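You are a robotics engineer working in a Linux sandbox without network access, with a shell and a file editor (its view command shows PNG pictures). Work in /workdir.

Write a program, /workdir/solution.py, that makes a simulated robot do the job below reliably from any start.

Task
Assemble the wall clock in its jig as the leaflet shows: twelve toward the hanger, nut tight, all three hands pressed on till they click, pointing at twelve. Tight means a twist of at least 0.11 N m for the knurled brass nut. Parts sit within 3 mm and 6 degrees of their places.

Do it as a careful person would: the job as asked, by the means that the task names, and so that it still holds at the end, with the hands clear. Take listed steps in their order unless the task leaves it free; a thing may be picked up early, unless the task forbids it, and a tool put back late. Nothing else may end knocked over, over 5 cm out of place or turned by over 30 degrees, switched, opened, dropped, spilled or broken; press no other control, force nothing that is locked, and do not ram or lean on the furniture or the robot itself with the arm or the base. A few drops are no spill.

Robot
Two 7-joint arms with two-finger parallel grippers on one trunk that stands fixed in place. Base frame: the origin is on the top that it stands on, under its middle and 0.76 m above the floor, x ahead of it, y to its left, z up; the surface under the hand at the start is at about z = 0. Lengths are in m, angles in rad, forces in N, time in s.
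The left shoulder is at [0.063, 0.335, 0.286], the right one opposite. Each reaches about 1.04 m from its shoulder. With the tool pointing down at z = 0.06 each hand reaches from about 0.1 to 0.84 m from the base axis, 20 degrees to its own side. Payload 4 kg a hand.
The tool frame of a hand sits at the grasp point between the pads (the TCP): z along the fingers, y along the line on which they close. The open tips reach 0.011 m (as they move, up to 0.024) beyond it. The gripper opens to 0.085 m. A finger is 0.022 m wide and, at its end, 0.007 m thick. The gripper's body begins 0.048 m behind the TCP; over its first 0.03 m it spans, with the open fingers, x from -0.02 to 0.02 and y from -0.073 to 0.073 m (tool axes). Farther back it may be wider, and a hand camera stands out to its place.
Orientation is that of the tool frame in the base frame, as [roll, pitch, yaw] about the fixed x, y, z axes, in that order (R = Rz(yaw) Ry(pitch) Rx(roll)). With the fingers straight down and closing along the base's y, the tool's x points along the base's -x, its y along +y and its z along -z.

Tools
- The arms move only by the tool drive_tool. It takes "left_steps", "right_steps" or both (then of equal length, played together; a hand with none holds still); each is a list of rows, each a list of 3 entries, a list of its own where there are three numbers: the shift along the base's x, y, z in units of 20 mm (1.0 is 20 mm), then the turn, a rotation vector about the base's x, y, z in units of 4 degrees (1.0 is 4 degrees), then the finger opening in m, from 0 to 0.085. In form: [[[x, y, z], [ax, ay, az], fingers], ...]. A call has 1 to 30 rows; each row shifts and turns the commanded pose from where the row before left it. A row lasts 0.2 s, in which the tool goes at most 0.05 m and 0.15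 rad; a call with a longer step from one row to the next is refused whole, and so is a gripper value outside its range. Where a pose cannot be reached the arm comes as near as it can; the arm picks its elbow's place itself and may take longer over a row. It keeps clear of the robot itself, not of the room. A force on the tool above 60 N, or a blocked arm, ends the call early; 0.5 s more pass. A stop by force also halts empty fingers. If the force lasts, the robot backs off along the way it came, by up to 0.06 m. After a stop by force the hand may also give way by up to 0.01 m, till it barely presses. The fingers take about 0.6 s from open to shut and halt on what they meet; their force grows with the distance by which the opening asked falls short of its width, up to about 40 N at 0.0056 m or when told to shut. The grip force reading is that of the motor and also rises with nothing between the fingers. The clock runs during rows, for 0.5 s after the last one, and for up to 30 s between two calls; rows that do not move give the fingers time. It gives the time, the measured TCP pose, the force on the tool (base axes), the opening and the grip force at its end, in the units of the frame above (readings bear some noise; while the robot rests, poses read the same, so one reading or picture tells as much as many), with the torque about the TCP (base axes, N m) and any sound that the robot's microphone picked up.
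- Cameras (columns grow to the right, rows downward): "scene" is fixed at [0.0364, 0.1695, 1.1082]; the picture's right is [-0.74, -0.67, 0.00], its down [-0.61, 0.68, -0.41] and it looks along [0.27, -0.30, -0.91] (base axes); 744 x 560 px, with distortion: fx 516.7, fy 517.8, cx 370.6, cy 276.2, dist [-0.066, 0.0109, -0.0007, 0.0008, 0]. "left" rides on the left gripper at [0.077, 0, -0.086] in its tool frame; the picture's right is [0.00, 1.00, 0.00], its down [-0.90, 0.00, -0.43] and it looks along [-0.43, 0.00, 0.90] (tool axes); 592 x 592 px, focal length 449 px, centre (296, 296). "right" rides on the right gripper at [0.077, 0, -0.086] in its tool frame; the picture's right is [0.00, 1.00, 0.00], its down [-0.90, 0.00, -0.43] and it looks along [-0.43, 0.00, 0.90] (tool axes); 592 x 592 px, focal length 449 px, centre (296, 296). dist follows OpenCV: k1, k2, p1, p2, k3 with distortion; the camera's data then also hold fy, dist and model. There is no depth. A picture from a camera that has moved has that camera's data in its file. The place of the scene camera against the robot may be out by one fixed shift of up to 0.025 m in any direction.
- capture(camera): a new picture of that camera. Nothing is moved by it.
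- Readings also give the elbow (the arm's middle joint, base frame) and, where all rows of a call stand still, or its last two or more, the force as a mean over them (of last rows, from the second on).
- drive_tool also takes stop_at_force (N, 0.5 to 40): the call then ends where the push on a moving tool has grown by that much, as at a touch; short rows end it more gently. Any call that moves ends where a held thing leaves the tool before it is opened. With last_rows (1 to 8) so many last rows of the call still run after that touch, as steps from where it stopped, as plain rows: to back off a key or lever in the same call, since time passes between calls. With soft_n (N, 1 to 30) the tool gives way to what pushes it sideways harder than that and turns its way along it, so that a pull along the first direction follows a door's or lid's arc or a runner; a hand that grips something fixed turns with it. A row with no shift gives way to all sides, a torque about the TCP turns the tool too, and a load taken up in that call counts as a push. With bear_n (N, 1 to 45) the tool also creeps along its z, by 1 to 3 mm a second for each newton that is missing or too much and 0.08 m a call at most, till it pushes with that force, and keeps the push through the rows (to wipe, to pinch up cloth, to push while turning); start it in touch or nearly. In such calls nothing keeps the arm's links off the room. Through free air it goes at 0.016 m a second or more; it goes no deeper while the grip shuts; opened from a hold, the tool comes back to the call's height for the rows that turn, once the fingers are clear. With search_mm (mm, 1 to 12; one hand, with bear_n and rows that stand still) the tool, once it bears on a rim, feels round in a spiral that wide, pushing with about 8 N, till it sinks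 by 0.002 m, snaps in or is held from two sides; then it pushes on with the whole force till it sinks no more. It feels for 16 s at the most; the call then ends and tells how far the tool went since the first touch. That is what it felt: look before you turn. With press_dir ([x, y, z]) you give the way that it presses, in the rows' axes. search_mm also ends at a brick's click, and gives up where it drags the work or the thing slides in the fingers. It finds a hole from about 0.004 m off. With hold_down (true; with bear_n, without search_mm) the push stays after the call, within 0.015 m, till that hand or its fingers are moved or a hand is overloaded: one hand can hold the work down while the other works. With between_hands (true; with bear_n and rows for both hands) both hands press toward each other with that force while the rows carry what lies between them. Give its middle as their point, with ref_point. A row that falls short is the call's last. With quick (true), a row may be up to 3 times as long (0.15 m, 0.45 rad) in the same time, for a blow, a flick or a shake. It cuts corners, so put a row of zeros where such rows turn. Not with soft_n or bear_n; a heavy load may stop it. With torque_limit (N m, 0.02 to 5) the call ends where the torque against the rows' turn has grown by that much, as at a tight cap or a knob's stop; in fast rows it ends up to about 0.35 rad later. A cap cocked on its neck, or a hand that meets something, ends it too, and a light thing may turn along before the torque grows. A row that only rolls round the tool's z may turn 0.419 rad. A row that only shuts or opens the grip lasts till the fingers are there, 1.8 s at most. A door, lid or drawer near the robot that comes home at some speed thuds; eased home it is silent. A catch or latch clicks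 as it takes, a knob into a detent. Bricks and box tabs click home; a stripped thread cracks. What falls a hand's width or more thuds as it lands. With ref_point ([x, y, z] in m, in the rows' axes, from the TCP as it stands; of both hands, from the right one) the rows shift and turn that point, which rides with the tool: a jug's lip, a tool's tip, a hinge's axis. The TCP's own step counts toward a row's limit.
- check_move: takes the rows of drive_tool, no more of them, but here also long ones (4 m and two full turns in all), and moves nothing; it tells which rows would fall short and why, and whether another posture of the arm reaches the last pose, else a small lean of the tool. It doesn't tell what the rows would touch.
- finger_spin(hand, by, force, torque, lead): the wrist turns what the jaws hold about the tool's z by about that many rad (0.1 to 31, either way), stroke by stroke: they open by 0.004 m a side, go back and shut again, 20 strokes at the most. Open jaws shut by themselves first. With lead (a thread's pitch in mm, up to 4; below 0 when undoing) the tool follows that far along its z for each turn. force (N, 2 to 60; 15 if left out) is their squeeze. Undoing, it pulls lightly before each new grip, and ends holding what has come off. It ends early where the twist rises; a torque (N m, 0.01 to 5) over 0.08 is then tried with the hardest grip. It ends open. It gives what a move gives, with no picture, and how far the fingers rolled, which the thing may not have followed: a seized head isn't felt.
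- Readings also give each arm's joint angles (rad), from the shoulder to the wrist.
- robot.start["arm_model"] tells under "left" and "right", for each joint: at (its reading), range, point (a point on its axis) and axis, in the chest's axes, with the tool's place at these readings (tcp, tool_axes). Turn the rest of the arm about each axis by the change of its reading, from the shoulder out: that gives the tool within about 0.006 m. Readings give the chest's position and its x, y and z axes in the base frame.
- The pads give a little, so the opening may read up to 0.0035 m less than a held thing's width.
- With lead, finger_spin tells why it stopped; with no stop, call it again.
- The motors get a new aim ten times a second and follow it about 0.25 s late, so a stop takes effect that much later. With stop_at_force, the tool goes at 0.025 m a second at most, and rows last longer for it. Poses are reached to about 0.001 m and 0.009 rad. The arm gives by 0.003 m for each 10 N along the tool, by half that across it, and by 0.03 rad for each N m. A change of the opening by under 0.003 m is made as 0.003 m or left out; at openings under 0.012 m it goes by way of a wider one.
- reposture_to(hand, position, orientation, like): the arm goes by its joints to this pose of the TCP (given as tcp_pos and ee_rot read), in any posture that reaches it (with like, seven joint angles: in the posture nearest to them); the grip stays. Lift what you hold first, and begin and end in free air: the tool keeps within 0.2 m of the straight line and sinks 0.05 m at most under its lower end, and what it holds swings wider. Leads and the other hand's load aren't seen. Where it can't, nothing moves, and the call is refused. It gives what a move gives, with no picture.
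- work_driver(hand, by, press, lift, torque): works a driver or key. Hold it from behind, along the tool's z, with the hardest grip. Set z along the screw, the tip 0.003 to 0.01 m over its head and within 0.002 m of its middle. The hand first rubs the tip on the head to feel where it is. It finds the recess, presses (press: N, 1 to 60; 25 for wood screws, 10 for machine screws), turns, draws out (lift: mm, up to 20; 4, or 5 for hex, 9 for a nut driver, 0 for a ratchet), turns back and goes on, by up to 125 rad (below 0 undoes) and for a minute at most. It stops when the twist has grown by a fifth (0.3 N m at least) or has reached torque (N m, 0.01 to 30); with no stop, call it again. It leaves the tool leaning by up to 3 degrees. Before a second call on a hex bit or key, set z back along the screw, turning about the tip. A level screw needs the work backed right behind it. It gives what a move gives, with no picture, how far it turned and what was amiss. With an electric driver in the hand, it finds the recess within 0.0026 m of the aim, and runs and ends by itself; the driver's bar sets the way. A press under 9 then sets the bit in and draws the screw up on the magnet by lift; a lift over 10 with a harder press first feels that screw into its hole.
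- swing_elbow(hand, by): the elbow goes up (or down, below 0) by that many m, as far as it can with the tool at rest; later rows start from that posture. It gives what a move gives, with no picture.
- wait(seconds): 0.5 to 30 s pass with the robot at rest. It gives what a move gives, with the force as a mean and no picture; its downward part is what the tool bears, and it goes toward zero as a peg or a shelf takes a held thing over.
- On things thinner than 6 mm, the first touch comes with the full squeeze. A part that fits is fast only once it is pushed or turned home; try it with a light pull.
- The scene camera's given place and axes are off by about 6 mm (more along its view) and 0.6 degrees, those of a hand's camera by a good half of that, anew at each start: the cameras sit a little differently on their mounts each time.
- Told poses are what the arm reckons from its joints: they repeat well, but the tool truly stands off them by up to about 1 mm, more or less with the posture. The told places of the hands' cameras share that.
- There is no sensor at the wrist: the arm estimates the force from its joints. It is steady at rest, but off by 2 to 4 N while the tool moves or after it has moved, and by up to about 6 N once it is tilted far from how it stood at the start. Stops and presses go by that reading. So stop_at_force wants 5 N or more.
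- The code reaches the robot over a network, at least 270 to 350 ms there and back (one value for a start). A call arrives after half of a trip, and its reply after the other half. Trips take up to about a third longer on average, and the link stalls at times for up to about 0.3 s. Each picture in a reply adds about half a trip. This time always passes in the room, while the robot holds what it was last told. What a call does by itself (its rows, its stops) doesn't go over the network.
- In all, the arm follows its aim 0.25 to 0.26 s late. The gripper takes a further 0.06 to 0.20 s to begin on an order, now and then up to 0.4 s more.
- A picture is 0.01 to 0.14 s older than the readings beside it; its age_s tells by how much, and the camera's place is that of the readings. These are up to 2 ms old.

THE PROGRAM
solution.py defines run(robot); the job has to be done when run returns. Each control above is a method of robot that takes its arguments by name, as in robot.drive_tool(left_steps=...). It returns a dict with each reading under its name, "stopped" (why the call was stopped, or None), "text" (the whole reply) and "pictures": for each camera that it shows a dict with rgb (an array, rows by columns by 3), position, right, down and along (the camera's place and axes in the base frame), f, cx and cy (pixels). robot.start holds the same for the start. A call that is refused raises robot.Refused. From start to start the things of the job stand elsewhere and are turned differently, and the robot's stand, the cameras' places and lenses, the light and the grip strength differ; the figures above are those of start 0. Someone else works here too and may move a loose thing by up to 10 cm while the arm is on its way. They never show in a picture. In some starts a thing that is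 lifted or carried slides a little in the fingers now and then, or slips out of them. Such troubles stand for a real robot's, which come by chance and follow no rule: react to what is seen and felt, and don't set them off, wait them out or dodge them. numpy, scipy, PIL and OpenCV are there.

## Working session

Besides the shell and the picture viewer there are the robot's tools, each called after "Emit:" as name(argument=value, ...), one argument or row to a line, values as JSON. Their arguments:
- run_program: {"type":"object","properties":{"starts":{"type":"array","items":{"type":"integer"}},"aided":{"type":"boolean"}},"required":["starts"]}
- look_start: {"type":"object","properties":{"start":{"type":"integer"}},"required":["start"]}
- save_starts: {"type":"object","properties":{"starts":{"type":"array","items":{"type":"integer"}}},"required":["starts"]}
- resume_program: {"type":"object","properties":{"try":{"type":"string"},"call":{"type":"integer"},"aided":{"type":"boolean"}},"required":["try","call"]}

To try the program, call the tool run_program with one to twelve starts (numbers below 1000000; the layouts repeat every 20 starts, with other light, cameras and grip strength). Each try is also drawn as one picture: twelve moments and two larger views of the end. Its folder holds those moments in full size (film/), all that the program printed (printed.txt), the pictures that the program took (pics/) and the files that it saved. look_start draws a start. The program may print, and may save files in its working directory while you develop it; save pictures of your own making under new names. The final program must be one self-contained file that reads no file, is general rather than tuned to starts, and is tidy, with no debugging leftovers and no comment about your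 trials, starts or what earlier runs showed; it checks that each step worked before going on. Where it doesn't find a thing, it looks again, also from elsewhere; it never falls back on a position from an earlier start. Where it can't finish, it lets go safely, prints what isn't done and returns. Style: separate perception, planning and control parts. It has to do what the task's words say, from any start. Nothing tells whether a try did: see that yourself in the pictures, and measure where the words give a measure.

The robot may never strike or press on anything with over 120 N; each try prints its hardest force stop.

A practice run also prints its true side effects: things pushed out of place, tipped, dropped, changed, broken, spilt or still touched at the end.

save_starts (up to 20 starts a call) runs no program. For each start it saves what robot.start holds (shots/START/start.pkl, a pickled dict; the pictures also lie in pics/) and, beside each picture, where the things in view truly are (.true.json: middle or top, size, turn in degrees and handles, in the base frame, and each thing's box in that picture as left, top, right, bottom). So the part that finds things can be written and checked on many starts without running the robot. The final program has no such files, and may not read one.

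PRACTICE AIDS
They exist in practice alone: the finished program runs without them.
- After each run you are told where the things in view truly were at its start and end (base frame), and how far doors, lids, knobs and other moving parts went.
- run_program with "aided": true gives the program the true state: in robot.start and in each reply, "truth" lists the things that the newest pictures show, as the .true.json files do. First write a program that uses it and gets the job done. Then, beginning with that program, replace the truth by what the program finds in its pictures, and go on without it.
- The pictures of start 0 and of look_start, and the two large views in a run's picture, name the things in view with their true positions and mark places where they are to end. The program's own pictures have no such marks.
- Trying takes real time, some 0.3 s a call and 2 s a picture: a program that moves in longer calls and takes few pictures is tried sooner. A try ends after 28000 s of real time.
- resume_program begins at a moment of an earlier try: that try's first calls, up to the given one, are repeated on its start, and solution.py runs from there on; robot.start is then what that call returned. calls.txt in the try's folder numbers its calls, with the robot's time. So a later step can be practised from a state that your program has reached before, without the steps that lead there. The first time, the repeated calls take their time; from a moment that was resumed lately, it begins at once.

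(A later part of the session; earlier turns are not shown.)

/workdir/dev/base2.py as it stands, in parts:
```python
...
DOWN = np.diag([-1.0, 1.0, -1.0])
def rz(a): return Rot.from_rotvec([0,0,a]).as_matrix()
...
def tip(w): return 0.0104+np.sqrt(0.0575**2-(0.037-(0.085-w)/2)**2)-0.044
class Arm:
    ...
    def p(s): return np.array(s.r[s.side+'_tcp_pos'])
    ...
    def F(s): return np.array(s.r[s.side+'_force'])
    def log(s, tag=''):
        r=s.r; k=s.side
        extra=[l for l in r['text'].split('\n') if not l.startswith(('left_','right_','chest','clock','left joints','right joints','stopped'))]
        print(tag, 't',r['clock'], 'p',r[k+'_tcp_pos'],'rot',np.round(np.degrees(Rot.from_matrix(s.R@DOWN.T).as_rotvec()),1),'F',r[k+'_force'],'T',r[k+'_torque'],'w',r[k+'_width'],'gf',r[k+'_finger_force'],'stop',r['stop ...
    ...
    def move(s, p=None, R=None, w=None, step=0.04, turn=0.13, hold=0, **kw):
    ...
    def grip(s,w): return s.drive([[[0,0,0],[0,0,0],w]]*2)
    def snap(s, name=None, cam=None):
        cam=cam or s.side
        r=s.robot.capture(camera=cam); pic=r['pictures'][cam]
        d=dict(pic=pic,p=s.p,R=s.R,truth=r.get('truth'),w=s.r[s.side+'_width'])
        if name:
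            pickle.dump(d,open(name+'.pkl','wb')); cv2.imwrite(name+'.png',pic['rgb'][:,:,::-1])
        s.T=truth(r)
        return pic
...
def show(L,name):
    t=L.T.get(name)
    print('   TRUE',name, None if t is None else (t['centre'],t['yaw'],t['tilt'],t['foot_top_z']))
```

```bash
cd /workdir; ls; ls dev runs; cat dev/base2.py; cat dev/aid1.py; cat dev/aid2.py
```

```text
dev
pics
runs
shots
solution.py
start0
view
dev:
aid1.py
aid2.py
ba0.py
ba1.py
base.py
base2.py
geo.py
mont.py
mount1_cam.npy
mount1_tcp.npy

runs:
002_start9
003_start1
004_start1
005_start2
006_start0
007_start1
008_start1
import numpy as np, cv2, pickle, time
from scipy.spatial.transform import Rotation as Rot
np.set_printoptions(suppress=True,linewidth=200,precision=4)
DOWN = np.diag([-1.0, 1.0, -1.0])
def rz(a): return Rot.from_rotvec([0,0,a]).as_matrix()
def ry(a): return Rot.from_rotvec([0,a,0]).as_matrix()
def rx(a): return Rot.from_rotvec([a,0,0]).as_matrix()
def tip(w): return 0.0104+np.sqrt(0.0575**2-(0.037-(0.085-w)/2)**2)-0.044
class Arm:
    def __init__(s, robot, side):
        s.robot=robot; s.side=side; s.r=robot.start; s.w=min(0.085,robot.start[side+'_width']); s.reset()
    def reset(s): s.cp=s.p; s.cR=s.R; s.n=1
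    @property
    def p(s): return np.array(s.r[s.side+'_tcp_pos'])
    @property
    def R(s): return Rot.from_euler('xyz', s.r[s.side+'_ee_rot']).as_matrix()
    @property
    def F(s): return np.array(s.r[s.side+'_force'])
    def log(s, tag=''):
        r=s.r; k=s.side
        extra=[l for l in r['text'].split('\n') if not l.startswith(('left_','right_','chest','clock','left joints','right joints','stopped'))]
        print(tag, 't',r['clock'], 'p',r[k+'_tcp_pos'],'rot',np.round(np.degrees(Rot.from_matrix(s.R@DOWN.T).as_rotvec()),1),'F',r[k+'_force'],'T',r[k+'_torque'],'w',r[k+'_width'],'gf',r[k+'_finger_force'],'stop',r['stopped'], extra)
    def call(s,name,**kw):
        s.r=getattr(s.robot,name)(**kw); s.reset(); return s.r
    def drive(s, rows, **kw):
        s.r=s.robot.drive_tool(**{s.side+'_steps':rows}, **kw); s.w=rows[-1][2]
        for a,b,c in rows:
            s.cp=s.cp+np.array(a)*0.02; s.cR=Rot.from_rotvec(np.radians(4)*np.array(b)).as_matrix()@s.cR
        if s.r['stopped'] or any(k in kw for k in ('bear_n','soft_n')) or 'out of reach' in s.r['text']: s.reset()
        elif np.linalg.norm(np.sum([r[0] for r in rows],0))>0.06 and np.linalg.norm(s.F)<5:
            s.n=min(s.n+1,8); s.cp=s.cp+(s.p-s.cp)/s.n
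            s.cR=Rot.from_rotvec(Rot.from_matrix(s.R@s.cR.T).as_rotvec()/s.n).as_matrix()@s.cR
        return s.r
    def move(s, p=None, R=None, w=None, step=0.04, turn=0.13, hold=0, **kw):
        p=s.cp if p is None else np.array(p); R=s.cR if R is None else R; w=s.w if w is None else w
        d=p-s.cp; rv=Rot.from_matrix(R@s.cR.T).as_rotvec()
        n=max(1,int(np.ceil(np.linalg.norm(d)/step)),int(np.ceil(np.linalg.norm(rv)/turn)))
        rows=[[(d/n/0.02).tolist(),(np.degrees(rv)/n/4).tolist(),w]]*n+[[[0,0,0],[0,0,0],w]]*hold
        while rows:
            s.drive(rows[:30],**kw); rows=rows[30:]
            if s.r['stopped']: break
        return s.r
    def grip(s,w): return s.drive([[[0,0,0],[0,0,0],w]]*2)
    def snap(s, name=None, cam=None):
        cam=cam or s.side
        r=s.robot.capture(camera=cam); pic=r['pictures'][cam]
        d=dict(pic=pic,p=s.p,R=s.R,truth=r.get('truth'),w=s.r[s.side+'_width'])
        if name:
            pickle.dump(d,open(name+'.pkl','wb')); cv2.imwrite(name+'.png',pic['rgb'][:,:,::-1])
        s.T=truth(r)
        return pic
def truth(r):
    t=r.get('truth')
    return {x['name']:x for x in t} if t else {}
def show(L,name):
    t=L.T.get(name)
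    print('   TRUE',name, None if t is None else (t['centre'],t['yaw'],t['tilt'],t['foot_top_z']))
def pick(L,name,xy,ztip,dia,yaw=0,open_by=0.012,squeeze=0.003):
    R=rz(yaw)@DOWN
    L.move([*L.cp[:2],max(L.cp[2],0.135)])
    L.move([*xy,0.135],R,w=dia+open_by)
    L.move([*xy,0.10],R); L.snap(name+'_0above')
    L.move([*xy,ztip+tip(dia)],R,step=0.01,stop_at_force=8); L.log(name+' down')
    L.grip(max(0,dia-squeeze)); L.log(name+' gripped'); L.snap(name+'_1grip')
    L.move(L.cp+[0,0,0.015],step=0.005); L.log(name+' lifted'); L.snap(name+'_2lift')
def run(robot):
    T=truth(robot.start)
    L=Arm(robot,'left'); A=Arm(robot,'right')
    B=np.array(T['clock movement']['centre'])[:2]-[0.013,0]
    A.move([0.36,A.p[1],0.45],DOWN)
    A.move([0.42,-0.30,0.62],ry(-0.7)@DOWN)
    L.call('reposture_to',hand='left',position=[0.3,0.08,0.3],orientation=[np.pi,0,np.pi],like=[0.8,0.2,0,1.6,0,1.3,2.3])
    # gasket
    pick(L,'gasket',B+[0.052,-0.135],0.051,0.032); show(L,'rubber gasket')
    t=tip(0.032)
    L.move([*L.cp[:2],0.097+t]); L.move([*B,0.097+t]); L.snap('gasket_3over'); show(L,'rubber gasket')
    for z in [0.085,0.078,0.072,0.0565]:
        L.move([*B,z+t],step=0.004,stop_at_force=8); L.log('ins'); L.snap('gasket_4_%d'%(z*1000)); show(L,'rubber gasket')
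    L.grip(0.042); L.move([*B,0.14]); L.snap('gasket_5done'); show(L,'rubber gasket')
    # dial
    a=np.radians(35); D=B+[0,0.2]; rr=0.072
    pick(L,'dial',D+rr*np.array([np.sin(a),-np.cos(a)]),0.055,0.006,yaw=a,open_by=0.018,squeeze=0.006); show(L,'berry clock dial')
    t=tip(0.006)
    L.move([*L.cp[:2],0.103+t]); L.snap('dial_2up'); show(L,'berry clock dial')
    P=B+[0,-rr]
    L.move([*P,0.103+t],DOWN,step=0.02); L.snap('dial_3over'); show(L,'berry clock dial')
    for z in [0.09,0.083,0.077,0.0635]:
        L.move([*P,z+t],step=0.004,stop_at_force=8); L.log('ins'); L.snap('dial_4_%d'%(z*1000)); show(L,'berry clock dial')
    L.grip(0.022); L.move([*P,0.14]); L.snap('dial_5done'); show(L,'berry clock dial')
    # washer
    pick(L,'washer',B+[0.052,-0.2],0.051,0.022); show(L,'steel washer')
    t=tip(0.022)
    L.move([*L.cp[:2],0.097+t]); L.move([*B,0.097+t]); L.snap('washer_3over'); show(L,'steel washer')
    for z in [0.085,0.078,0.072,0.062]:
        L.move([*B,z+t],step=0.004,stop_at_force=8); L.log('ins'); L.snap('washer_4_%d'%(z*1000)); show(L,'steel washer')
    L.grip(0.032); L.move([*B,0.14]); L.snap('washer_5done'); show(L,'steel washer')
    # nut
    pick(L,'nut',B+[0.052,-0.262],0.0515,0.020); show(L,'knurled brass nut')
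    t=tip(0.020)
    L.move([*L.cp[:2],0.099+t]); L.move([*B,0.099+t]); L.snap('nut_3over'); show(L,'knurled brass nut')
    for z in [0.087,0.080,0.066]:
        L.move([*B,z+t],step=0.004,stop_at_force=6); L.log('ins'); L.snap('nut_4_%d'%(z*1000)); show(L,'knurled brass nut')
    for i in range(2):
        L.call('finger_spin',hand='left',by=6.28,lead=1.25,torque=0.15); L.log('spin'); L.snap('nut_5spin%d'%i); show(L,'knurled brass nut'); show(L,'berry clock dial')
def pick(L,name,xy,ztip,dia,yaw=0,open_by=0.012,squeeze=0.003):
    R=rz(yaw)@DOWN
    L.move([*L.cp[:2],max(L.cp[2],0.135)])
    L.move([*xy,0.135],R,w=dia+open_by)
    L.move([*xy,0.10],R); L.snap(name+'_0above')
    L.move([*xy,ztip+tip(dia)],R,step=0.01,stop_at_force=8); L.log(name+' down')
    L.grip(max(0,dia-squeeze)); L.log(name+' gripped'); L.snap(name+'_1grip')
    L.move(L.cp+[0,0,0.015],step=0.005); L.log(name+' lifted'); L.snap(name+'_2lift')
def run(robot):
    L=Arm(robot,'left'); B=np.array([0.305,0.13])
    for i in range(3):
        L.call('finger_spin',hand='left',by=12.56,lead=1.1,torque=0.15); L.log('spin'); L.snap('nut_6spin%d'%i); show(L,'knurled brass nut'); show(L,'berry clock dial'); show(L,'clock movement')
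        print(L.r['text'][-400:])
        if L.r['stopped'] or L.r['fingers rolled']<12: break
    L.w=0.03
    for name,y,zs in [('hour',-0.135,0.076),('minute',-0.199,0.082),('second',-0.262,0.088)]:
        pick(L,name,B+[-0.062,y],0.0552,0.014,squeeze=0.006); show(L,name+' hand')
        t=tip(0.014)
        L.move([*L.cp[:2],0.098+t]); L.move([*B,0.098+t]); L.snap(name+'_3over'); show(L,name+' hand')
        L.move([*B,zs-0.003+t],step=0.004,stop_at_force=5); L.log('ins'); L.snap(name+'_4'); show(L,name+' hand')
        for i in range(10):
            L.move(L.cp+[0,0,-0.0012],hold=2); L.log('press')
            if L.F[2]>22: break
        L.snap(name+'_4p'); show(L,name+' hand')
        L.move([*L.cp[:2],L.p[2]]); L.log('relax')
        L.grip(0.026); L.move([*B,0.14]); L.snap(name+'_5done'); show(L,name+' hand')
```

```bash
cd /workdir; cat runs/008_start1/calls.txt | cut -c1-220 | tail -80; cat runs/008_start1/printed.txt | cut -c1-220 | tail -120; cat dev/mont.py
```

```text
106 297.1 s drive_tool
107 298.6 s drive_tool
108 298.9 s capture
109 300.5 s drive_tool
110 300.8 s capture
111 302.0 s drive_tool
112 303.6 s drive_tool
113 303.9 s capture
114 306.3 s drive_tool
115 306.6 s capture
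116 308.2 s drive_tool
117 309.6 s drive_tool
118 311.0 s drive_tool
119 312.4 s drive_tool
120 313.8 s drive_tool
121 315.2 s drive_tool
122 316.6 s drive_tool
123 317.9 s drive_tool
124 319.4 s drive_tool
125 319.6 s capture
126 320.8 s drive_tool
127 322.2 s drive_tool
128 323.4 s drive_tool
129 323.7 s capture
130 324.9 s drive_tool
131 327.0 s drive_tool
132 328.2 s drive_tool
133 328.5 s capture
134 330.3 s drive_tool
135 331.9 s drive_tool
136 332.2 s capture
137 333.7 s drive_tool
138 334.1 s capture
139 335.3 s drive_tool
140 337.3 s drive_tool
141 337.6 s capture
142 339.8 s drive_tool
143 340.1 s capture
144 341.7 s drive_tool
145 343.1 s drive_tool
146 344.4 s drive_tool
147 345.9 s drive_tool
148 347.3 s drive_tool
149 348.7 s drive_tool
150 350.1 s drive_tool
151 351.5 s drive_tool
152 352.9 s drive_tool
153 353.2 s capture
154 354.3 s drive_tool
155 355.9 s drive_tool
156 356.9 s drive_tool
157 357.2 s capture
158 358.4 s drive_tool
159 360.7 s drive_tool
160 361.8 s drive_tool
161 362.1 s capture
162 363.9 s drive_tool
163 365.4 s drive_tool
164 365.8 s capture
165 367.3 s drive_tool
166 367.6 s capture
167 368.8 s drive_tool
168 371.0 s drive_tool
169 371.3 s capture
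170 373.3 s drive_tool
171 373.6 s capture
172 375.1 s drive_tool
173 376.5 s drive_tool
174 377.9 s drive_tool
175 379.3 s drive_tool
176 380.7 s drive_tool
177 382.1 s drive_tool
178 383.5 s drive_tool
179 384.9 s drive_tool
180 386.3 s drive_tool
181 386.6 s capture
182 387.8 s drive_tool
183 389.4 s drive_tool
184 390.4 s drive_tool
185 390.7 s capture
spin t 221.0 p [0.3062, 0.1305, 0.0934] rot [0.1 0.4 1.7] F [-1.1, 0.4, -1.2] T [0.16, -0.04, -0.03] w 0.0307 gf 0.0 stop None ['fingers rolled: 12.566', 'strokes: 6']
   TRUE knurled brass nut ([0.305, 0.13, 0.073], -87.0, 0, [0.069, 0.077])
   TRUE berry clock dial ([0.305, 0.131, 0.067], -92.0, 0, [0.06, 0.074])
   TRUE clock movement ([0.318, 0.13, 0.066], -90.0, 0, [0.04, 0.092])
.7, -3.138]
right_force: [0.8, -0.3, 3.4]
right_mean force: [0.86, -0.23, 3.4]
right_torque: [-0.05, 0.42, 0.39]
right_width: 0.0853
right_finger_force: 0.0
right_joint angles: [0.424, -0.26, 0.138, 1.279, 0.213, 1.44, 2.913]
right_elbow: [-0.0361, -0.3789, 0.693]
chest position: [0.0, 0.0001, 0.2857]
chest axes: [[1.0, 0.0, 0.0], [0.0, 1.0, 0.0], [0.0, 0.0, 1.0]]
fingers rolled: 12.566
strokes: 6
spin t 278.7 p [0.3057, 0.1303, 0.0923] rot [-0.1  0.3  1.6] F [-0.8, 0.5, 0.9] T [0.16, 0.14, -0.02] w 0.0307 gf 0.1 stop None ['fingers rolled: 12.566', 'strokes: 6']
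   TRUE knurled brass nut ([0.305, 0.13, 0.071], -87.0, 0, [0.067, 0.075])
   TRUE berry clock dial ([0.305, 0.131, 0.067], -93.0, 0, [0.06, 0.073])
   TRUE clock movement ([0.318, 0.13, 0.066], -91.0, 0, [0.04, 0.092])
0.7, -3.138]
right_force: [0.9, -0.2, 3.4]
right_mean force: [0.84, -0.22, 3.39]
right_torque: [0.0, 0.43, 0.37]
right_width: 0.0853
right_finger_force: 0.1
right_joint angles: [0.424, -0.26, 0.138, 1.279, 0.213, 1.44, 2.913]
right_elbow: [-0.0361, -0.3789, 0.693]
chest position: [0.0, 0.0001, 0.2857]
chest axes: [[1.0, 0.0, 0.0], [0.0, 1.0, 0.0], [0.0, 0.0, 1.0]]
fingers rolled: 12.566
strokes: 6
spin t 290.7 p [0.3058, 0.1301, 0.0922] rot [ -0.1   0.2 -12.1] F [-1.5, 0.8, -0.8] T [-0.01, 0.11, -0.25] w 0.0312 gf 0.1 stop the twist at the wrist rose to the torque asked for ['fingers rolled: 0.035', 'strokes: 2']
   TRUE knurled brass nut ([0.305, 0.13, 0.071], -100.0, 0, [0.067, 0.075])
   TRUE berry clock dial ([0.305, 0.13, 0.067], -92.0, 0, [0.06, 0.073])
   TRUE clock movement ([0.318, 0.13, 0.066], -89.0, 0, [0.04, 0.092])
0.88, -0.24, 3.47]
right_torque: [-0.02, 0.45, 0.36]
right_width: 0.0853
right_finger_force: 0.0
right_joint angles: [0.424, -0.26, 0.138, 1.279, 0.213, 1.44, 2.913]
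right_elbow: [-0.0361, -0.3789, 0.693]
chest position: [0.0, 0.0001, 0.2857]
chest axes: [[1.0, 0.0, 0.0], [0.0, 1.0, 0.0], [0.0, 0.0, 1.0]]
fingers rolled: 0.035
strokes: 2
stopped: the twist at the wrist rose to the torque asked for
hour down t 297.1 p [0.2428, -0.0043, 0.0788] rot [0.  0.  0.3] F [-1.1, -1.2, 0.5] T [0.34, 0.04, 0.31] w 0.026 gf 0.0 stop None []
hour gripped t 298.6 p [0.2432, -0.0048, 0.079] rot [0.  0.  0.2] F [-0.7, -0.2, -0.1] T [0.2, 0.08, 0.23] w 0.014 gf 20.4 stop None []
hour lifted t 300.5 p [0.2432, -0.0046, 0.0945] rot [ 0.  -0.1  0.3] F [-2.2, 1.6, -0.2] T [-0.2, -0.2, -0.21] w 0.014 gf 20.8 stop None []
   TRUE hour hand ([0.26, -0.005, 0.072], -90.0, 0, [0.069, 0.075])
   TRUE hour hand ([0.323, 0.13, 0.1], -90.0, 0, [0.097, 0.103])
ins t 306.3 p [0.3057, 0.13, 0.1019] rot [0.1 0.  0.2] F [-1.0, 0.4, 0.7] T [0.26, 0.25, 0.01] w 0.014 gf 20.4 stop stopped in row 7 (left hand): the force on the tool changed by as much as was asked; the commanded pose 
   TRUE hour hand ([0.323, 0.13, 0.08], -90.0, 0, [0.077, 0.083])
press t 308.2 p [0.3057, 0.13, 0.1018] rot [ 0.1 -0.1  0.2] F [-1.3, 0.6, 2.4] T [0.26, 0.26, 0.01] w 0.014 gf 20.9 stop None []
press t 309.6 p [0.3058, 0.13, 0.1017] rot [ 0.1 -0.1  0.2] F [-1.8, 1.0, 5.2] T [0.27, 0.27, 0.01] w 0.014 gf 20.8 stop None []
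press t 311.0 p [0.3058, 0.1299, 0.1017] rot [ 0.1 -0.1  0.2] F [-2.2, 1.4, 8.0] T [0.28, 0.28, 0.01] w 0.014 gf 21.1 stop None []
press t 312.4 p [0.3059, 0.1299, 0.1003] rot [ 0.1 -0.1  0.3] F [-2.1, 1.9, 11.9] T [0.36, 0.27, 0.02] w 0.014 gf 20.4 stop None []
press t 313.8 p [0.3061, 0.13, 0.0995] rot [ 0.1 -0.1  0.3] F [-1.8, 2.0, 12.8] T [0.33, 0.28, -0.02] w 0.014 gf 20.7 stop None []
press t 315.2 p [0.306, 0.1298, 0.0993] rot [ 0.2 -0.3  0.3] F [-1.3, 2.4, 15.1] T [0.42, 0.16, -0.02] w 0.014 gf 20.9 stop None []
press t 316.6 p [0.306, 0.1298, 0.0992] rot [ 0.1 -0.3  0.3] F [-1.2, 1.6, 17.9] T [0.41, 0.15, -0.03] w 0.014 gf 20.0 stop None []
press t 317.9 p [0.3061, 0.1298, 0.0992] rot [ 0.  -0.2  0.3] F [-1.6, 1.7, 20.6] T [0.44, 0.14, -0.03] w 0.014 gf 20.3 stop None []
press t 319.4 p [0.3061, 0.1298, 0.0992] rot [ 0.  -0.2  0.2] F [-1.9, 2.1, 23.6] T [0.44, 0.17, -0.05] w 0.014 gf 20.5 stop None []
   TRUE hour hand ([0.323, 0.129, 0.08], -90.0, 1, [0.077, 0.083])
relax t 320.8 p [0.3056, 0.13, 0.0995] rot [-0.1 -0.   0.3] F [-0.4, -0.4, 3.9] T [0.35, 0.04, 0.0] w 0.014 gf 21.0 stop None []
   TRUE hour hand ([0.323, 0.13, 0.079], -92.0, 6, [0.074, 0.084])
minute down t 330.3 p [0.2434, -0.0689, 0.079] rot [-0.1  0.1 -0.1] F [-0.4, 0.7, 0.0] T [-0.12, 0.03, 0.06] w 0.0265 gf 0.0 stop None []
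minute gripped t 331.9 p [0.2434, -0.069, 0.0788] rot [-0.2  0.1 -0.1] F [-0.4, 0.7, 0.1] T [-0.12, 0.02, 0.06] w 0.014 gf 19.5 stop None []
minute lifted t 333.7 p [0.2427, -0.069, 0.0943] rot [-0.2  0.  -0.1] F [-0.8, 0.9, 0.0] T [0.11, 0.14, -0.19] w 0.014 gf 19.0 stop None []
   TRUE minute hand ([0.27, -0.069, 0.072], -90.0, 0, [0.069, 0.075])
   TRUE minute hand ([0.332, 0.13, 0.1], -90.0, 0, [0.097, 0.103])
ins t 339.8 p [0.3046, 0.1301, 0.1074] rot [-0.1  0.1 -0.1] F [-0.2, 1.0, 1.6] T [-0.02, 0.13, 0.11] w 0.014 gf 18.9 stop stopped in row 5 (left hand): the force on the tool changed by as much as was asked; the commanded
   TRUE minute hand ([0.332, 0.13, 0.086], -90.0, 0, [0.083, 0.089])
press t 341.7 p [0.3049, 0.1299, 0.1074] rot [-0.1  0.  -0.1] F [-0.8, 1.0, 3.6] T [-0.01, 0.08, 0.1] w 0.014 gf 19.6 stop None []
press t 343.1 p [0.305, 0.1297, 0.1073] rot [-0.1  0.  -0.1] F [-1.2, 1.4, 6.5] T [-0.01, 0.1, 0.1] w 0.014 gf 18.6 stop None []
press t 344.4 p [0.3051, 0.1296, 0.1072] rot [-0.1  0.  -0.1] F [-1.6, 2.0, 9.4] T [0.0, 0.1, 0.11] w 0.014 gf 19.6 stop None []
press t 345.9 p [0.3053, 0.1295, 0.1065] rot [-0.2 -0.1 -0.2] F [-1.0, 1.0, 11.6] T [0.0, 0.16, 0.13] w 0.014 gf 18.7 stop None []
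press t 347.3 p [0.3054, 0.1296, 0.1059] rot [-0.2 -0.1 -0.2] F [-1.0, 1.7, 12.2] T [-0.17, 0.18, 0.17] w 0.014 gf 19.5 stop None []
press t 348.7 p [0.3056, 0.1295, 0.1057] rot [-0.1 -0.1 -0.2] F [-2.0, 2.3, 17.2] T [-0.15, 0.2, 0.18] w 0.014 gf 19.5 stop None []
press t 350.1 p [0.3056, 0.1294, 0.1054] rot [-0.1 -0.3 -0.1] F [-0.9, 3.4, 18.9] T [-0.14, 0.17, 0.18] w 0.014 gf 19.2 stop None []
press t 351.5 p [0.3056, 0.1295, 0.1055] rot [-0.1 -0.3 -0.1] F [-1.0, 3.6, 20.1] T [-0.13, 0.17, 0.18] w 0.014 gf 19.5 stop None []
press t 352.9 p [0.3058, 0.1296, 0.1041] rot [-0.  -0.3 -0.1] F [-2.1, 4.4, 22.3] T [-0.11, 0.1, 0.19] w 0.014 gf 18.9 stop None ['heard: snap']
   TRUE minute hand ([0.333, 0.129, 0.086], -90.0, 0, [0.083, 0.089])
relax t 354.3 p [0.3054, 0.1298, 0.1043] rot [-0.1 -0.1 -0.1] F [-0.2, 1.9, 3.8] T [-0.23, 0.03, 0.21] w 0.014 gf 18.4 stop None []
   TRUE minute hand ([0.332, 0.129, 0.084], -90.0, 6, [0.077, 0.09])
second down t 363.9 p [0.242, -0.1319, 0.0778] rot [0.1 0.2 0. ] F [0.0, 1.8, 0.4] T [0.02, 0.23, 0.16] w 0.0265 gf 0.1 stop None []
second gripped t 365.4 p [0.2421, -0.132, 0.0781] rot [0.1 0.2 0. ] F [0.0, 1.8, 0.5] T [0.0, 0.23, 0.17] w 0.014 gf 18.4 stop None []
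second lifted t 367.3 p [0.2428, -0.1318, 0.0937] rot [0.  0.2 0. ] F [-0.5, -0.1, -0.6] T [-0.03, -0.06, -0.02] w 0.014 gf 18.9 stop None []
   TRUE second hand ([0.272, -0.132, 0.074], -90.0, 3, [0.069, 0.078])
   TRUE second hand ([0.334, 0.129, 0.102], -90.0, 3, [0.098, 0.107])
ins t 373.3 p [0.3045, 0.1294, 0.1122] rot [0.2 0.2 0. ] F [-1.1, 1.1, 1.1] T [0.09, 0.15, 0.0] w 0.014 gf 18.8 stop stopped in row 4 (left hand): the force on the tool changed by as much as was asked; the commanded pose
   TRUE second hand ([0.334, 0.129, 0.093], -91.0, 1, [0.089, 0.097])
press t 375.1 p [0.3053, 0.1299, 0.1123] rot [0.1 0.2 0. ] F [-3.3, 0.9, 4.1] T [0.02, 0.02, 0.0] w 0.014 gf 18.7 stop None []
press t 376.5 p [0.3053, 0.1299, 0.1122] rot [0.2 0.2 0. ] F [-3.2, 1.7, 7.0] T [0.04, 0.0, 0.0] w 0.014 gf 18.3 stop None []
press t 377.9 p [0.3053, 0.1298, 0.1121] rot [0.2 0.1 0. ] F [-3.6, 2.2, 9.8] T [0.04, 0.0, 0.0] w 0.014 gf 18.8 stop None []
press t 379.3 p [0.3052, 0.1298, 0.1121] rot [ 0.1 -0.  -0. ] F [-3.4, 1.1, 12.2] T [0.03, 0.01, 0.0] w 0.014 gf 18.2 stop None []
press t 380.7 p [0.3052, 0.1298, 0.112] rot [ 0.1 -0.  -0.1] F [-3.8, 1.5, 15.1] T [0.05, 0.01, 0.0] w 0.014 gf 18.9 stop None []
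press t 382.1 p [0.3052, 0.1296, 0.1112] rot [ 0.2 -0.  -0.1] F [-4.1, 0.8, 15.8] T [0.19, 0.03, -0.03] w 0.014 gf 18.3 stop None []
press t 383.5 p [0.3054, 0.1298, 0.1105] rot [ 0.2 -0.  -0.1] F [-4.5, 1.1, 18.5] T [0.21, 0.02, -0.03] w 0.014 gf 18.1 stop None []
press t 384.9 p [0.3054, 0.1298, 0.1102] rot [ 0.2 -0.  -0.1] F [-4.6, 1.1, 19.3] T [0.22, 0.02, -0.03] w 0.014 gf 18.0 stop None []
press t 386.3 p [0.3054, 0.1297, 0.1101] rot [ 0.3 -0.1 -0.1] F [-5.1, 1.4, 22.2] T [0.25, 0.03, -0.02] w 0.014 gf 18.2 stop None []
   TRUE second hand ([0.334, 0.129, 0.093], -91.0, 1, [0.089, 0.097])
relax t 387.8 p [0.3053, 0.1295, 0.1114] rot [0.1 0.1 0. ] F [-2.7, -0.3, 3.8] T [0.07, -0.04, 0.03] w 0.014 gf 17.9 stop None []
   TRUE second hand ([0.334, 0.13, 0.091], -88.0, 6, [0.084, 0.099])
import sys, cv2, numpy as np
# usage: mont.py out cols scale [rot] files...
out=sys.argv[1]; cols=int(sys.argv[2]); sc=float(sys.argv[3]); fs=sys.argv[4:]
rot=False; crop=None
if fs[0]=='rot': rot=True; fs=fs[1:]
if fs[0].startswith('crop='): crop=[int(v) for v in fs[0][5:].split(',')]; fs=fs[1:]
ims=[]
for f in fs:
    im=cv2.imread(f)
    if crop: im=im[crop[1]:crop[3],crop[0]:crop[2]]
    if rot: im=im[::-1,::-1].copy()
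    im=cv2.resize(im,None,fx=sc,fy=sc,interpolation=cv2.INTER_CUBIC if sc>1 else cv2.INTER_AREA)
    cv2.putText(im,'/'.join(f.split('/')[-2:])[-34:],(4,14),0,0.45,(0,255,255),1)
    ims.append(im)
h=max(i.shape[0] for i in ims); w=max(i.shape[1] for i in ims)
ims=[cv2.copyMakeBorder(i,0,h-i.shape[0],0,w-i.shape[1],0) for i in ims]
while len(ims)%cols: ims.append(np.zeros_like(ims[0]))
cv2.imwrite(out,np.vstack([np.hstack(ims[i:i+cols]) for i in range(0,len(ims),cols)]))
```

```bash
cd /workdir; R=runs/008_start1; python dev/mont.py view/a.png 3 0.9 rot $R/hour_0above.png $R/hour_3over.png $R/hour_5done.png $R/minute_3over.png $R/minute_5done.png $R/second_5done.png; head -20 $R/calls.txt; ls $R
```

```text
1 1.1 s drive_tool
2 3.1 s drive_tool
3 5.3 s reposture_to
4 6.3 s drive_tool
5 8.1 s drive_tool
6 9.1 s drive_tool
7 9.4 s capture
8 11.4 s drive_tool
9 12.8 s drive_tool
10 13.1 s capture
11 14.7 s drive_tool
12 15.0 s capture
13 16.2 s drive_tool
14 17.9 s drive_tool
15 18.2 s capture
16 20.0 s drive_tool
17 20.3 s capture
18 21.6 s drive_tool
19 21.9 s capture
20 23.3 s drive_tool
calls.txt
film
film.png
hour_0above.pkl
hour_0above.png
hour_1grip.pkl
hour_1grip.png
hour_2lift.pkl
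hour_2lift.png
hour_3over.pkl
hour_3over.png
hour_4.pkl
hour_4.png
hour_4p.pkl
hour_4p.png
hour_5done.pkl
hour_5done.png
minute_0above.pkl
minute_0above.png
minute_1grip.pkl
minute_1grip.png
minute_2lift.pkl
minute_2lift.png
minute_3over.pkl
minute_3over.png
minute_4.pkl
minute_4.png
minute_4p.pkl
minute_4p.png
minute_5done.pkl
minute_5done.png
nut_6spin0.pkl
nut_6spin0.png
nut_6spin1.pkl
nut_6spin1.png
nut_6spin2.pkl
nut_6spin2.png
pics
printed.txt
second_0above.pkl
second_0above.png
second_1grip.pkl
second_1grip.png
second_2lift.pkl
second_2lift.png
second_3over.pkl
second_3over.png
second_4.pkl
second_4.png
second_4p.pkl
second_4p.png
second_5done.pkl
second_5done.png
solution.py
```

View /workdir/view/a.png

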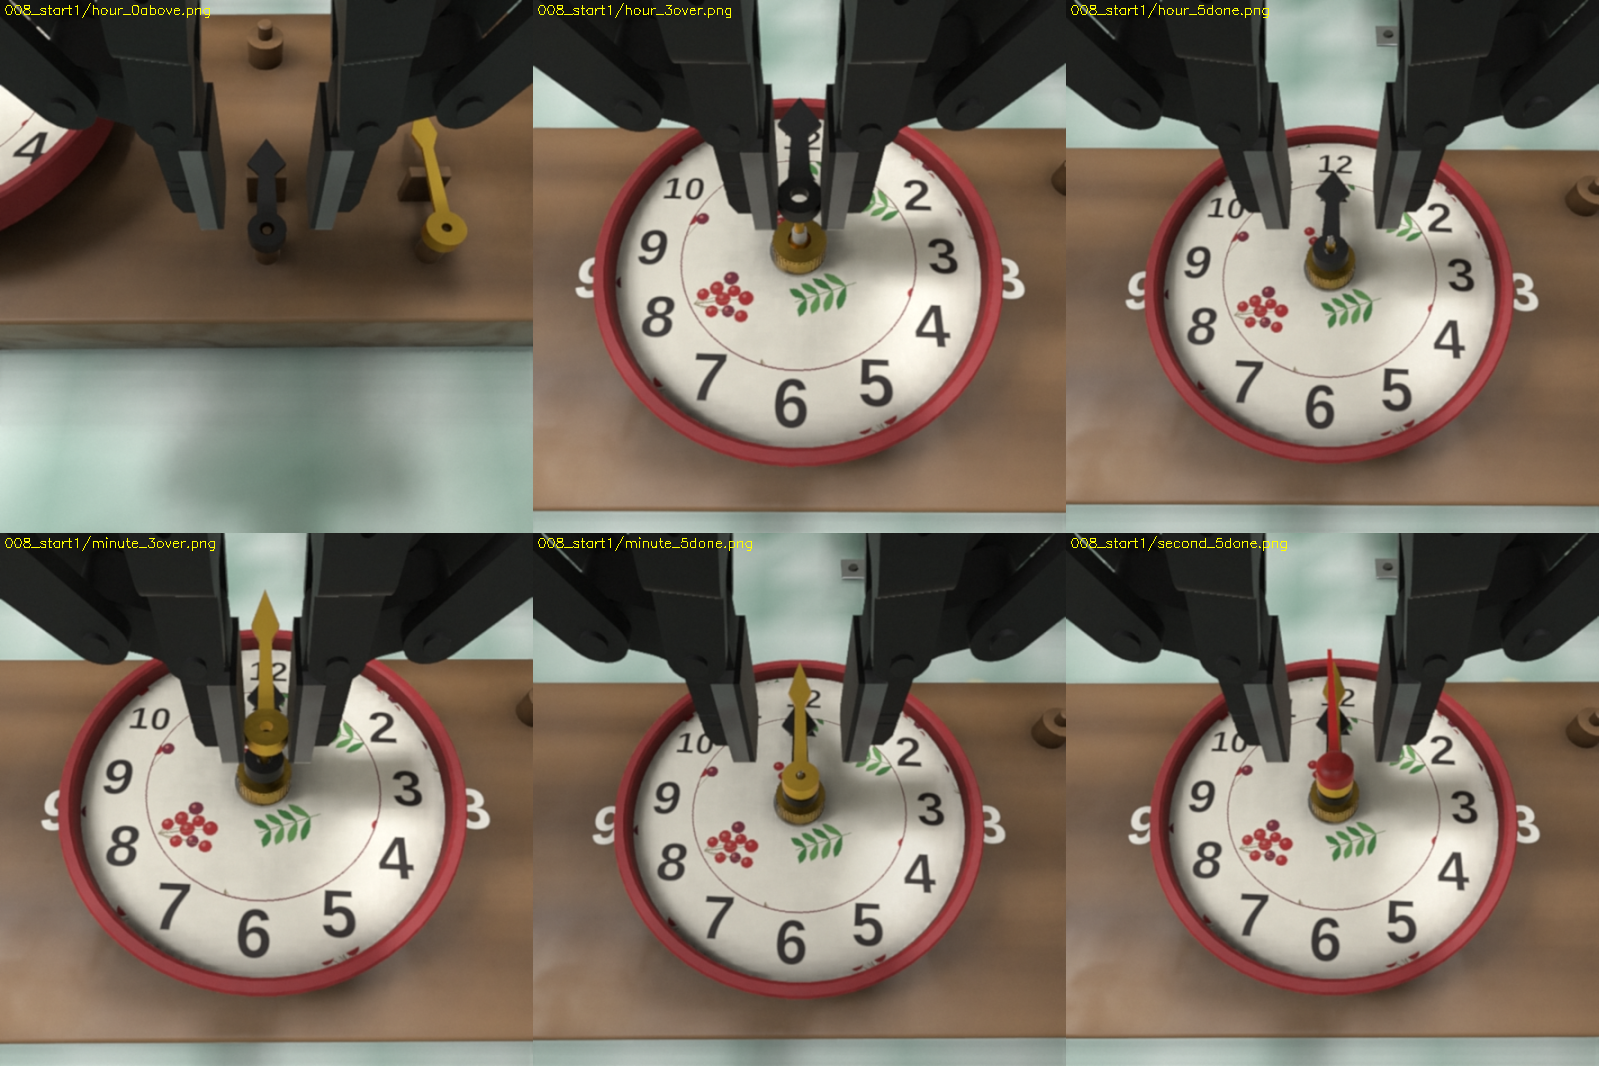

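```bash
cd /workdir; sed -n 94,106p runs/008_start1/calls.txt; cat > dev/aid3.py <<'EOF'
def pick(L,name,xy,ztip,dia,yaw=0,open_by=0.012,squeeze=0.003):
    R=rz(yaw)@DOWN
    L.move([*L.cp[:2],max(L.cp[2],0.135)])
    L.move([*xy,0.135],R,w=dia+open_by)
    L.move([*xy,0.10],R)
    L.move([*xy,ztip+tip(dia)],R,step=0.01,stop_at_force=8); L.log(name+' down')
    L.grip(max(0,dia-squeeze)); L.log(name+' gripped'); L.snap(name+'_1grip')
    L.move(L.cp+[0,0,0.015],step=0.005); L.log(name+' lifted'); L.snap(name+'_2lift')
def run(robot):
    L=Arm(robot,'left'); B=np.array([0.305,0.13])
    L.w=0.03
    for name,y,zs in [('hour',-0.135,0.076),('minute',-0.199,0.082),('second',-0.262,0.088)]:
        pick(L,name,B+[-0.062,y],0.0552,0.014,squeeze=0.014); show(L,name+' hand')
        t=tip(0.014)
        L.move([*L.cp[:2],0.098+t]); L.move([*B,0.098+t]); L.snap(name+'_3over'); show(L,name+' hand')
        L.move([*B,zs-0.003+t],step=0.004,stop_at_force=5); L.log('ins'); L.snap(name+'_4'); show(L,name+' hand')
        for i in range(14):
            L.move(L.cp+[0,0,-0.0012],hold=2); L.log('press')
            if L.F[2]>30 or 'snap' in L.r['text']: break
        L.snap(name+'_4p'); show(L,name+' hand')
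        L.move([*L.cp[:2],L.p[2]]); L.log('relax')
        L.grip(0.026); L.move([*B,0.14]); L.snap(name+'_5done'); show(L,name+' hand')
EOF
cat dev/base2.py dev/aid3.py > solution.py
```

```text
94 162.8 s finger_spin
95 163.1 s capture
96 221.0 s finger_spin
97 221.3 s capture
98 278.7 s finger_spin
99 279.0 s capture
100 290.7 s finger_spin
101 291.0 s capture
102 292.3 s drive_tool
103 293.9 s drive_tool
104 294.9 s drive_tool
105 295.2 s capture
106 297.1 s drive_tool
```

Emit:
resume_program(
  try="008_start1",
  call=101,
  aided=true,
)

```text
start 1: the program ran to its end; ended at 397 s after 86 calls; force stops 0; side effects: none; picture: runs/009_start1/film.png
truly, at the start (base frame, m): rubber gasket middle [0.357, -0.005, 0.054], turned -90.0 degrees; berry clock dial middle [0.305, 0.33, 0.057], turned -55.0 degrees; steel washer middle [0.357, -0.07, 0.053], turned -90.0 degrees; knurled brass nut middle [0.357, -0.132, 0.054], turned -90.0 degrees; hour hand middle [0.26, -0.005, 0.057], turned -90.0 degrees; minute hand middle [0.271, -0.069, 0.057], turned -90.0 degrees; second hand middle [0.271, -0.132, 0.058], turned -90.0 degrees; leaflet middle [0.63, -0.115, 0.373], turned -90.0 degrees; drying box door middle [0.501, -0.076, 0.127], turned to 0.0 degrees (shut 0.0, open 110.0); clock movement middle [0.318, 0.13, 0.066], turned -90.0 degrees; drying box plug middle [0.42, -0.448, 0.16], turned 180.0 degrees; drying box knob middle [0.494, -0.254, 0.08], turned to -35.0 degrees (shut -35.0, open 35.0); clock work board middle [0.305, 0.13, 0.03], turned -90.0 degrees; drying box cord middle [0.471, -0.39, 0.031]
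truly, at the end (base frame, m): berry clock dial middle [0.305, 0.13, 0.067], turned -93.0 degrees; steel washer middle [0.306, 0.13, 0.066], turned -92.0 degrees; knurled brass nut middle [0.306, 0.129, 0.071], turned -101.0 degrees; hour hand middle [0.323, 0.13, 0.079], turned -89.0 degrees; minute hand middle [0.333, 0.128, 0.084], turned -92.0 degrees; second hand middle [0.334, 0.129, 0.091], turned -90.0 degrees; clock work board middle [0.305, 0.13, 0.03], turned -90.0 degrees; drying box door middle [0.501, -0.076, 0.127], turned to 0.0 degrees (shut 0.0, open 110.0); leaflet middle [0.63, -0.115, 0.373], turned -90.0 degrees; mixing cup middle [0.432, 0.508, 0.035], turned -90.0 degrees; drying box knob middle [0.494, -0.254, 0.08], turned to -35.0 degrees (shut -35.0, open 35.0)
truly, parts that move: drying box door turns from 0 (shut) to 110 (open) degrees: 0 at the start, 0 to 0 on the way, 0 at the end; drying box knob turns from -35 (shut) to 35 (open) degrees: -35 at the start, -35 to -35 on the way, -35 at the end; press ram slides from 0 (shut) to 36 (open) mm: 0 at the start, 0 to 0 on the way, 0 at the end; press plate slides from 0 (shut) to 14 (open) mm: -0 at the start, -0 to -0 on the way, -0 at the end
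e []
second gripped t 367.9 p [0.2428, -0.1316, 0.0785] rot [-0.1  0.  -0. ] F [0.8, -0.8, 0.8] T [0.13, 0.3, 0.38] w 0.014 gf 22.8 stop None []
second lifted t 369.7 p [0.243, -0.1315, 0.0934] rot [-0.2  0.  -0. ] F [-1.8, -0.3, -0.3] T [0.14, 0.05, -0.12] w 0.014 gf 22.5 stop None []
   TRUE second hand ([0.272, -0.131, 0.074], -90.0, 0, [0.069, 0.078])
   TRUE second hand ([0.334, 0.13, 0.102], -90.0, 0, [0.098, 0.106])
ins t 375.6 p [0.3052, 0.1299, 0.1126] rot [ 0. -0. -0.] F [-1.2, 1.3, 1.2] T [-0.06, 0.09, 0.08] w 0.014 gf 22.6 stop stopped in row 4 (left hand): the force on the tool changed by as much as was asked; the commanded pose now lies on the row's line, as far along as the tool got []
   TRUE second hand ([0.334, 0.13, 0.093], -90.0, 0, [0.089, 0.097])
press t 377.5 p [0.3054, 0.1299, 0.1125] rot [ 0.  -0.1 -0. ] F [-1.3, 1.2, 2.9] T [-0.01, 0.04, 0.07] w 0.014 gf 22.9 stop None []
press t 378.9 p [0.3054, 0.1297, 0.1124] rot [ 0.  -0.1 -0. ] F [-1.8, 1.7, 5.6] T [-0.01, 0.06, 0.07] w 0.014 gf 22.3 stop None []
press t 380.3 p [0.3055, 0.1297, 0.1123] rot [-0.1 -0.2 -0.1] F [-2.2, 1.0, 10.8] T [-0.02, 0.06, 0.06] w 0.014 gf 22.8 stop None []
press t 381.7 p [0.3054, 0.1295, 0.112] rot [-0.1 -0.2 -0.1] F [-2.0, 1.6, 13.0] T [-0.04, 0.12, 0.03] w 0.014 gf 22.4 stop None []
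press t 383.1 p [0.3054, 0.1295, 0.112] rot [-0.1 -0.2 -0.1] F [-2.2, 1.8, 13.8] T [-0.05, 0.12, 0.04] w 0.014 gf 23.0 stop None []
press t 384.5 p [0.3054, 0.1295, 0.1116] rot [ 0.  -0.3 -0.1] F [-2.9, 2.5, 18.7] T [-0.03, 0.14, 0.03] w 0.014 gf 22.7 stop None []
press t 385.9 p [0.3055, 0.1295, 0.1111] rot [ 0.  -0.3 -0.1] F [-3.2, 1.9, 19.5] T [0.05, 0.12, 0.08] w 0.014 gf 22.9 stop None []
press t 387.2 p [0.3055, 0.1297, 0.1104] rot [ 0.  -0.3 -0.2] F [-3.4, 2.4, 21.5] T [0.03, 0.12, 0.1] w 0.014 gf 22.8 stop None []
press t 388.6 p [0.3055, 0.1297, 0.1103] rot [ 0.1 -0.3 -0.2] F [-4.2, 2.8, 25.7] T [0.08, 0.12, 0.1] w 0.014 gf 23.5 stop None []
press t 390.0 p [0.3055, 0.1296, 0.1101] rot [ 0.1 -0.3 -0.2] F [-4.5, 3.1, 28.1] T [0.09, 0.12, 0.09] w 0.014 gf 23.0 stop None []
press t 391.4 p [0.3055, 0.1296, 0.1099] rot [ 0.2 -0.4 -0.2] F [-4.8, 3.2, 30.6] T [0.13, 0.13, 0.1] w 0.014 gf 23.0 stop None []
   TRUE second hand ([0.334, 0.129, 0.093], -90.0, 0, [0.089, 0.097])
relax t 392.9 p [0.3055, 0.1299, 0.1109] rot [ 0.  -0.1 -0.1] F [0.1, 0.7, 5.1] T [-0.06, 0.29, 0.1] w 0.014 gf 22.8 stop None []
   TRUE second hand ([0.334, 0.129, 0.091], -90.0, 6, [0.084, 0.099])
```

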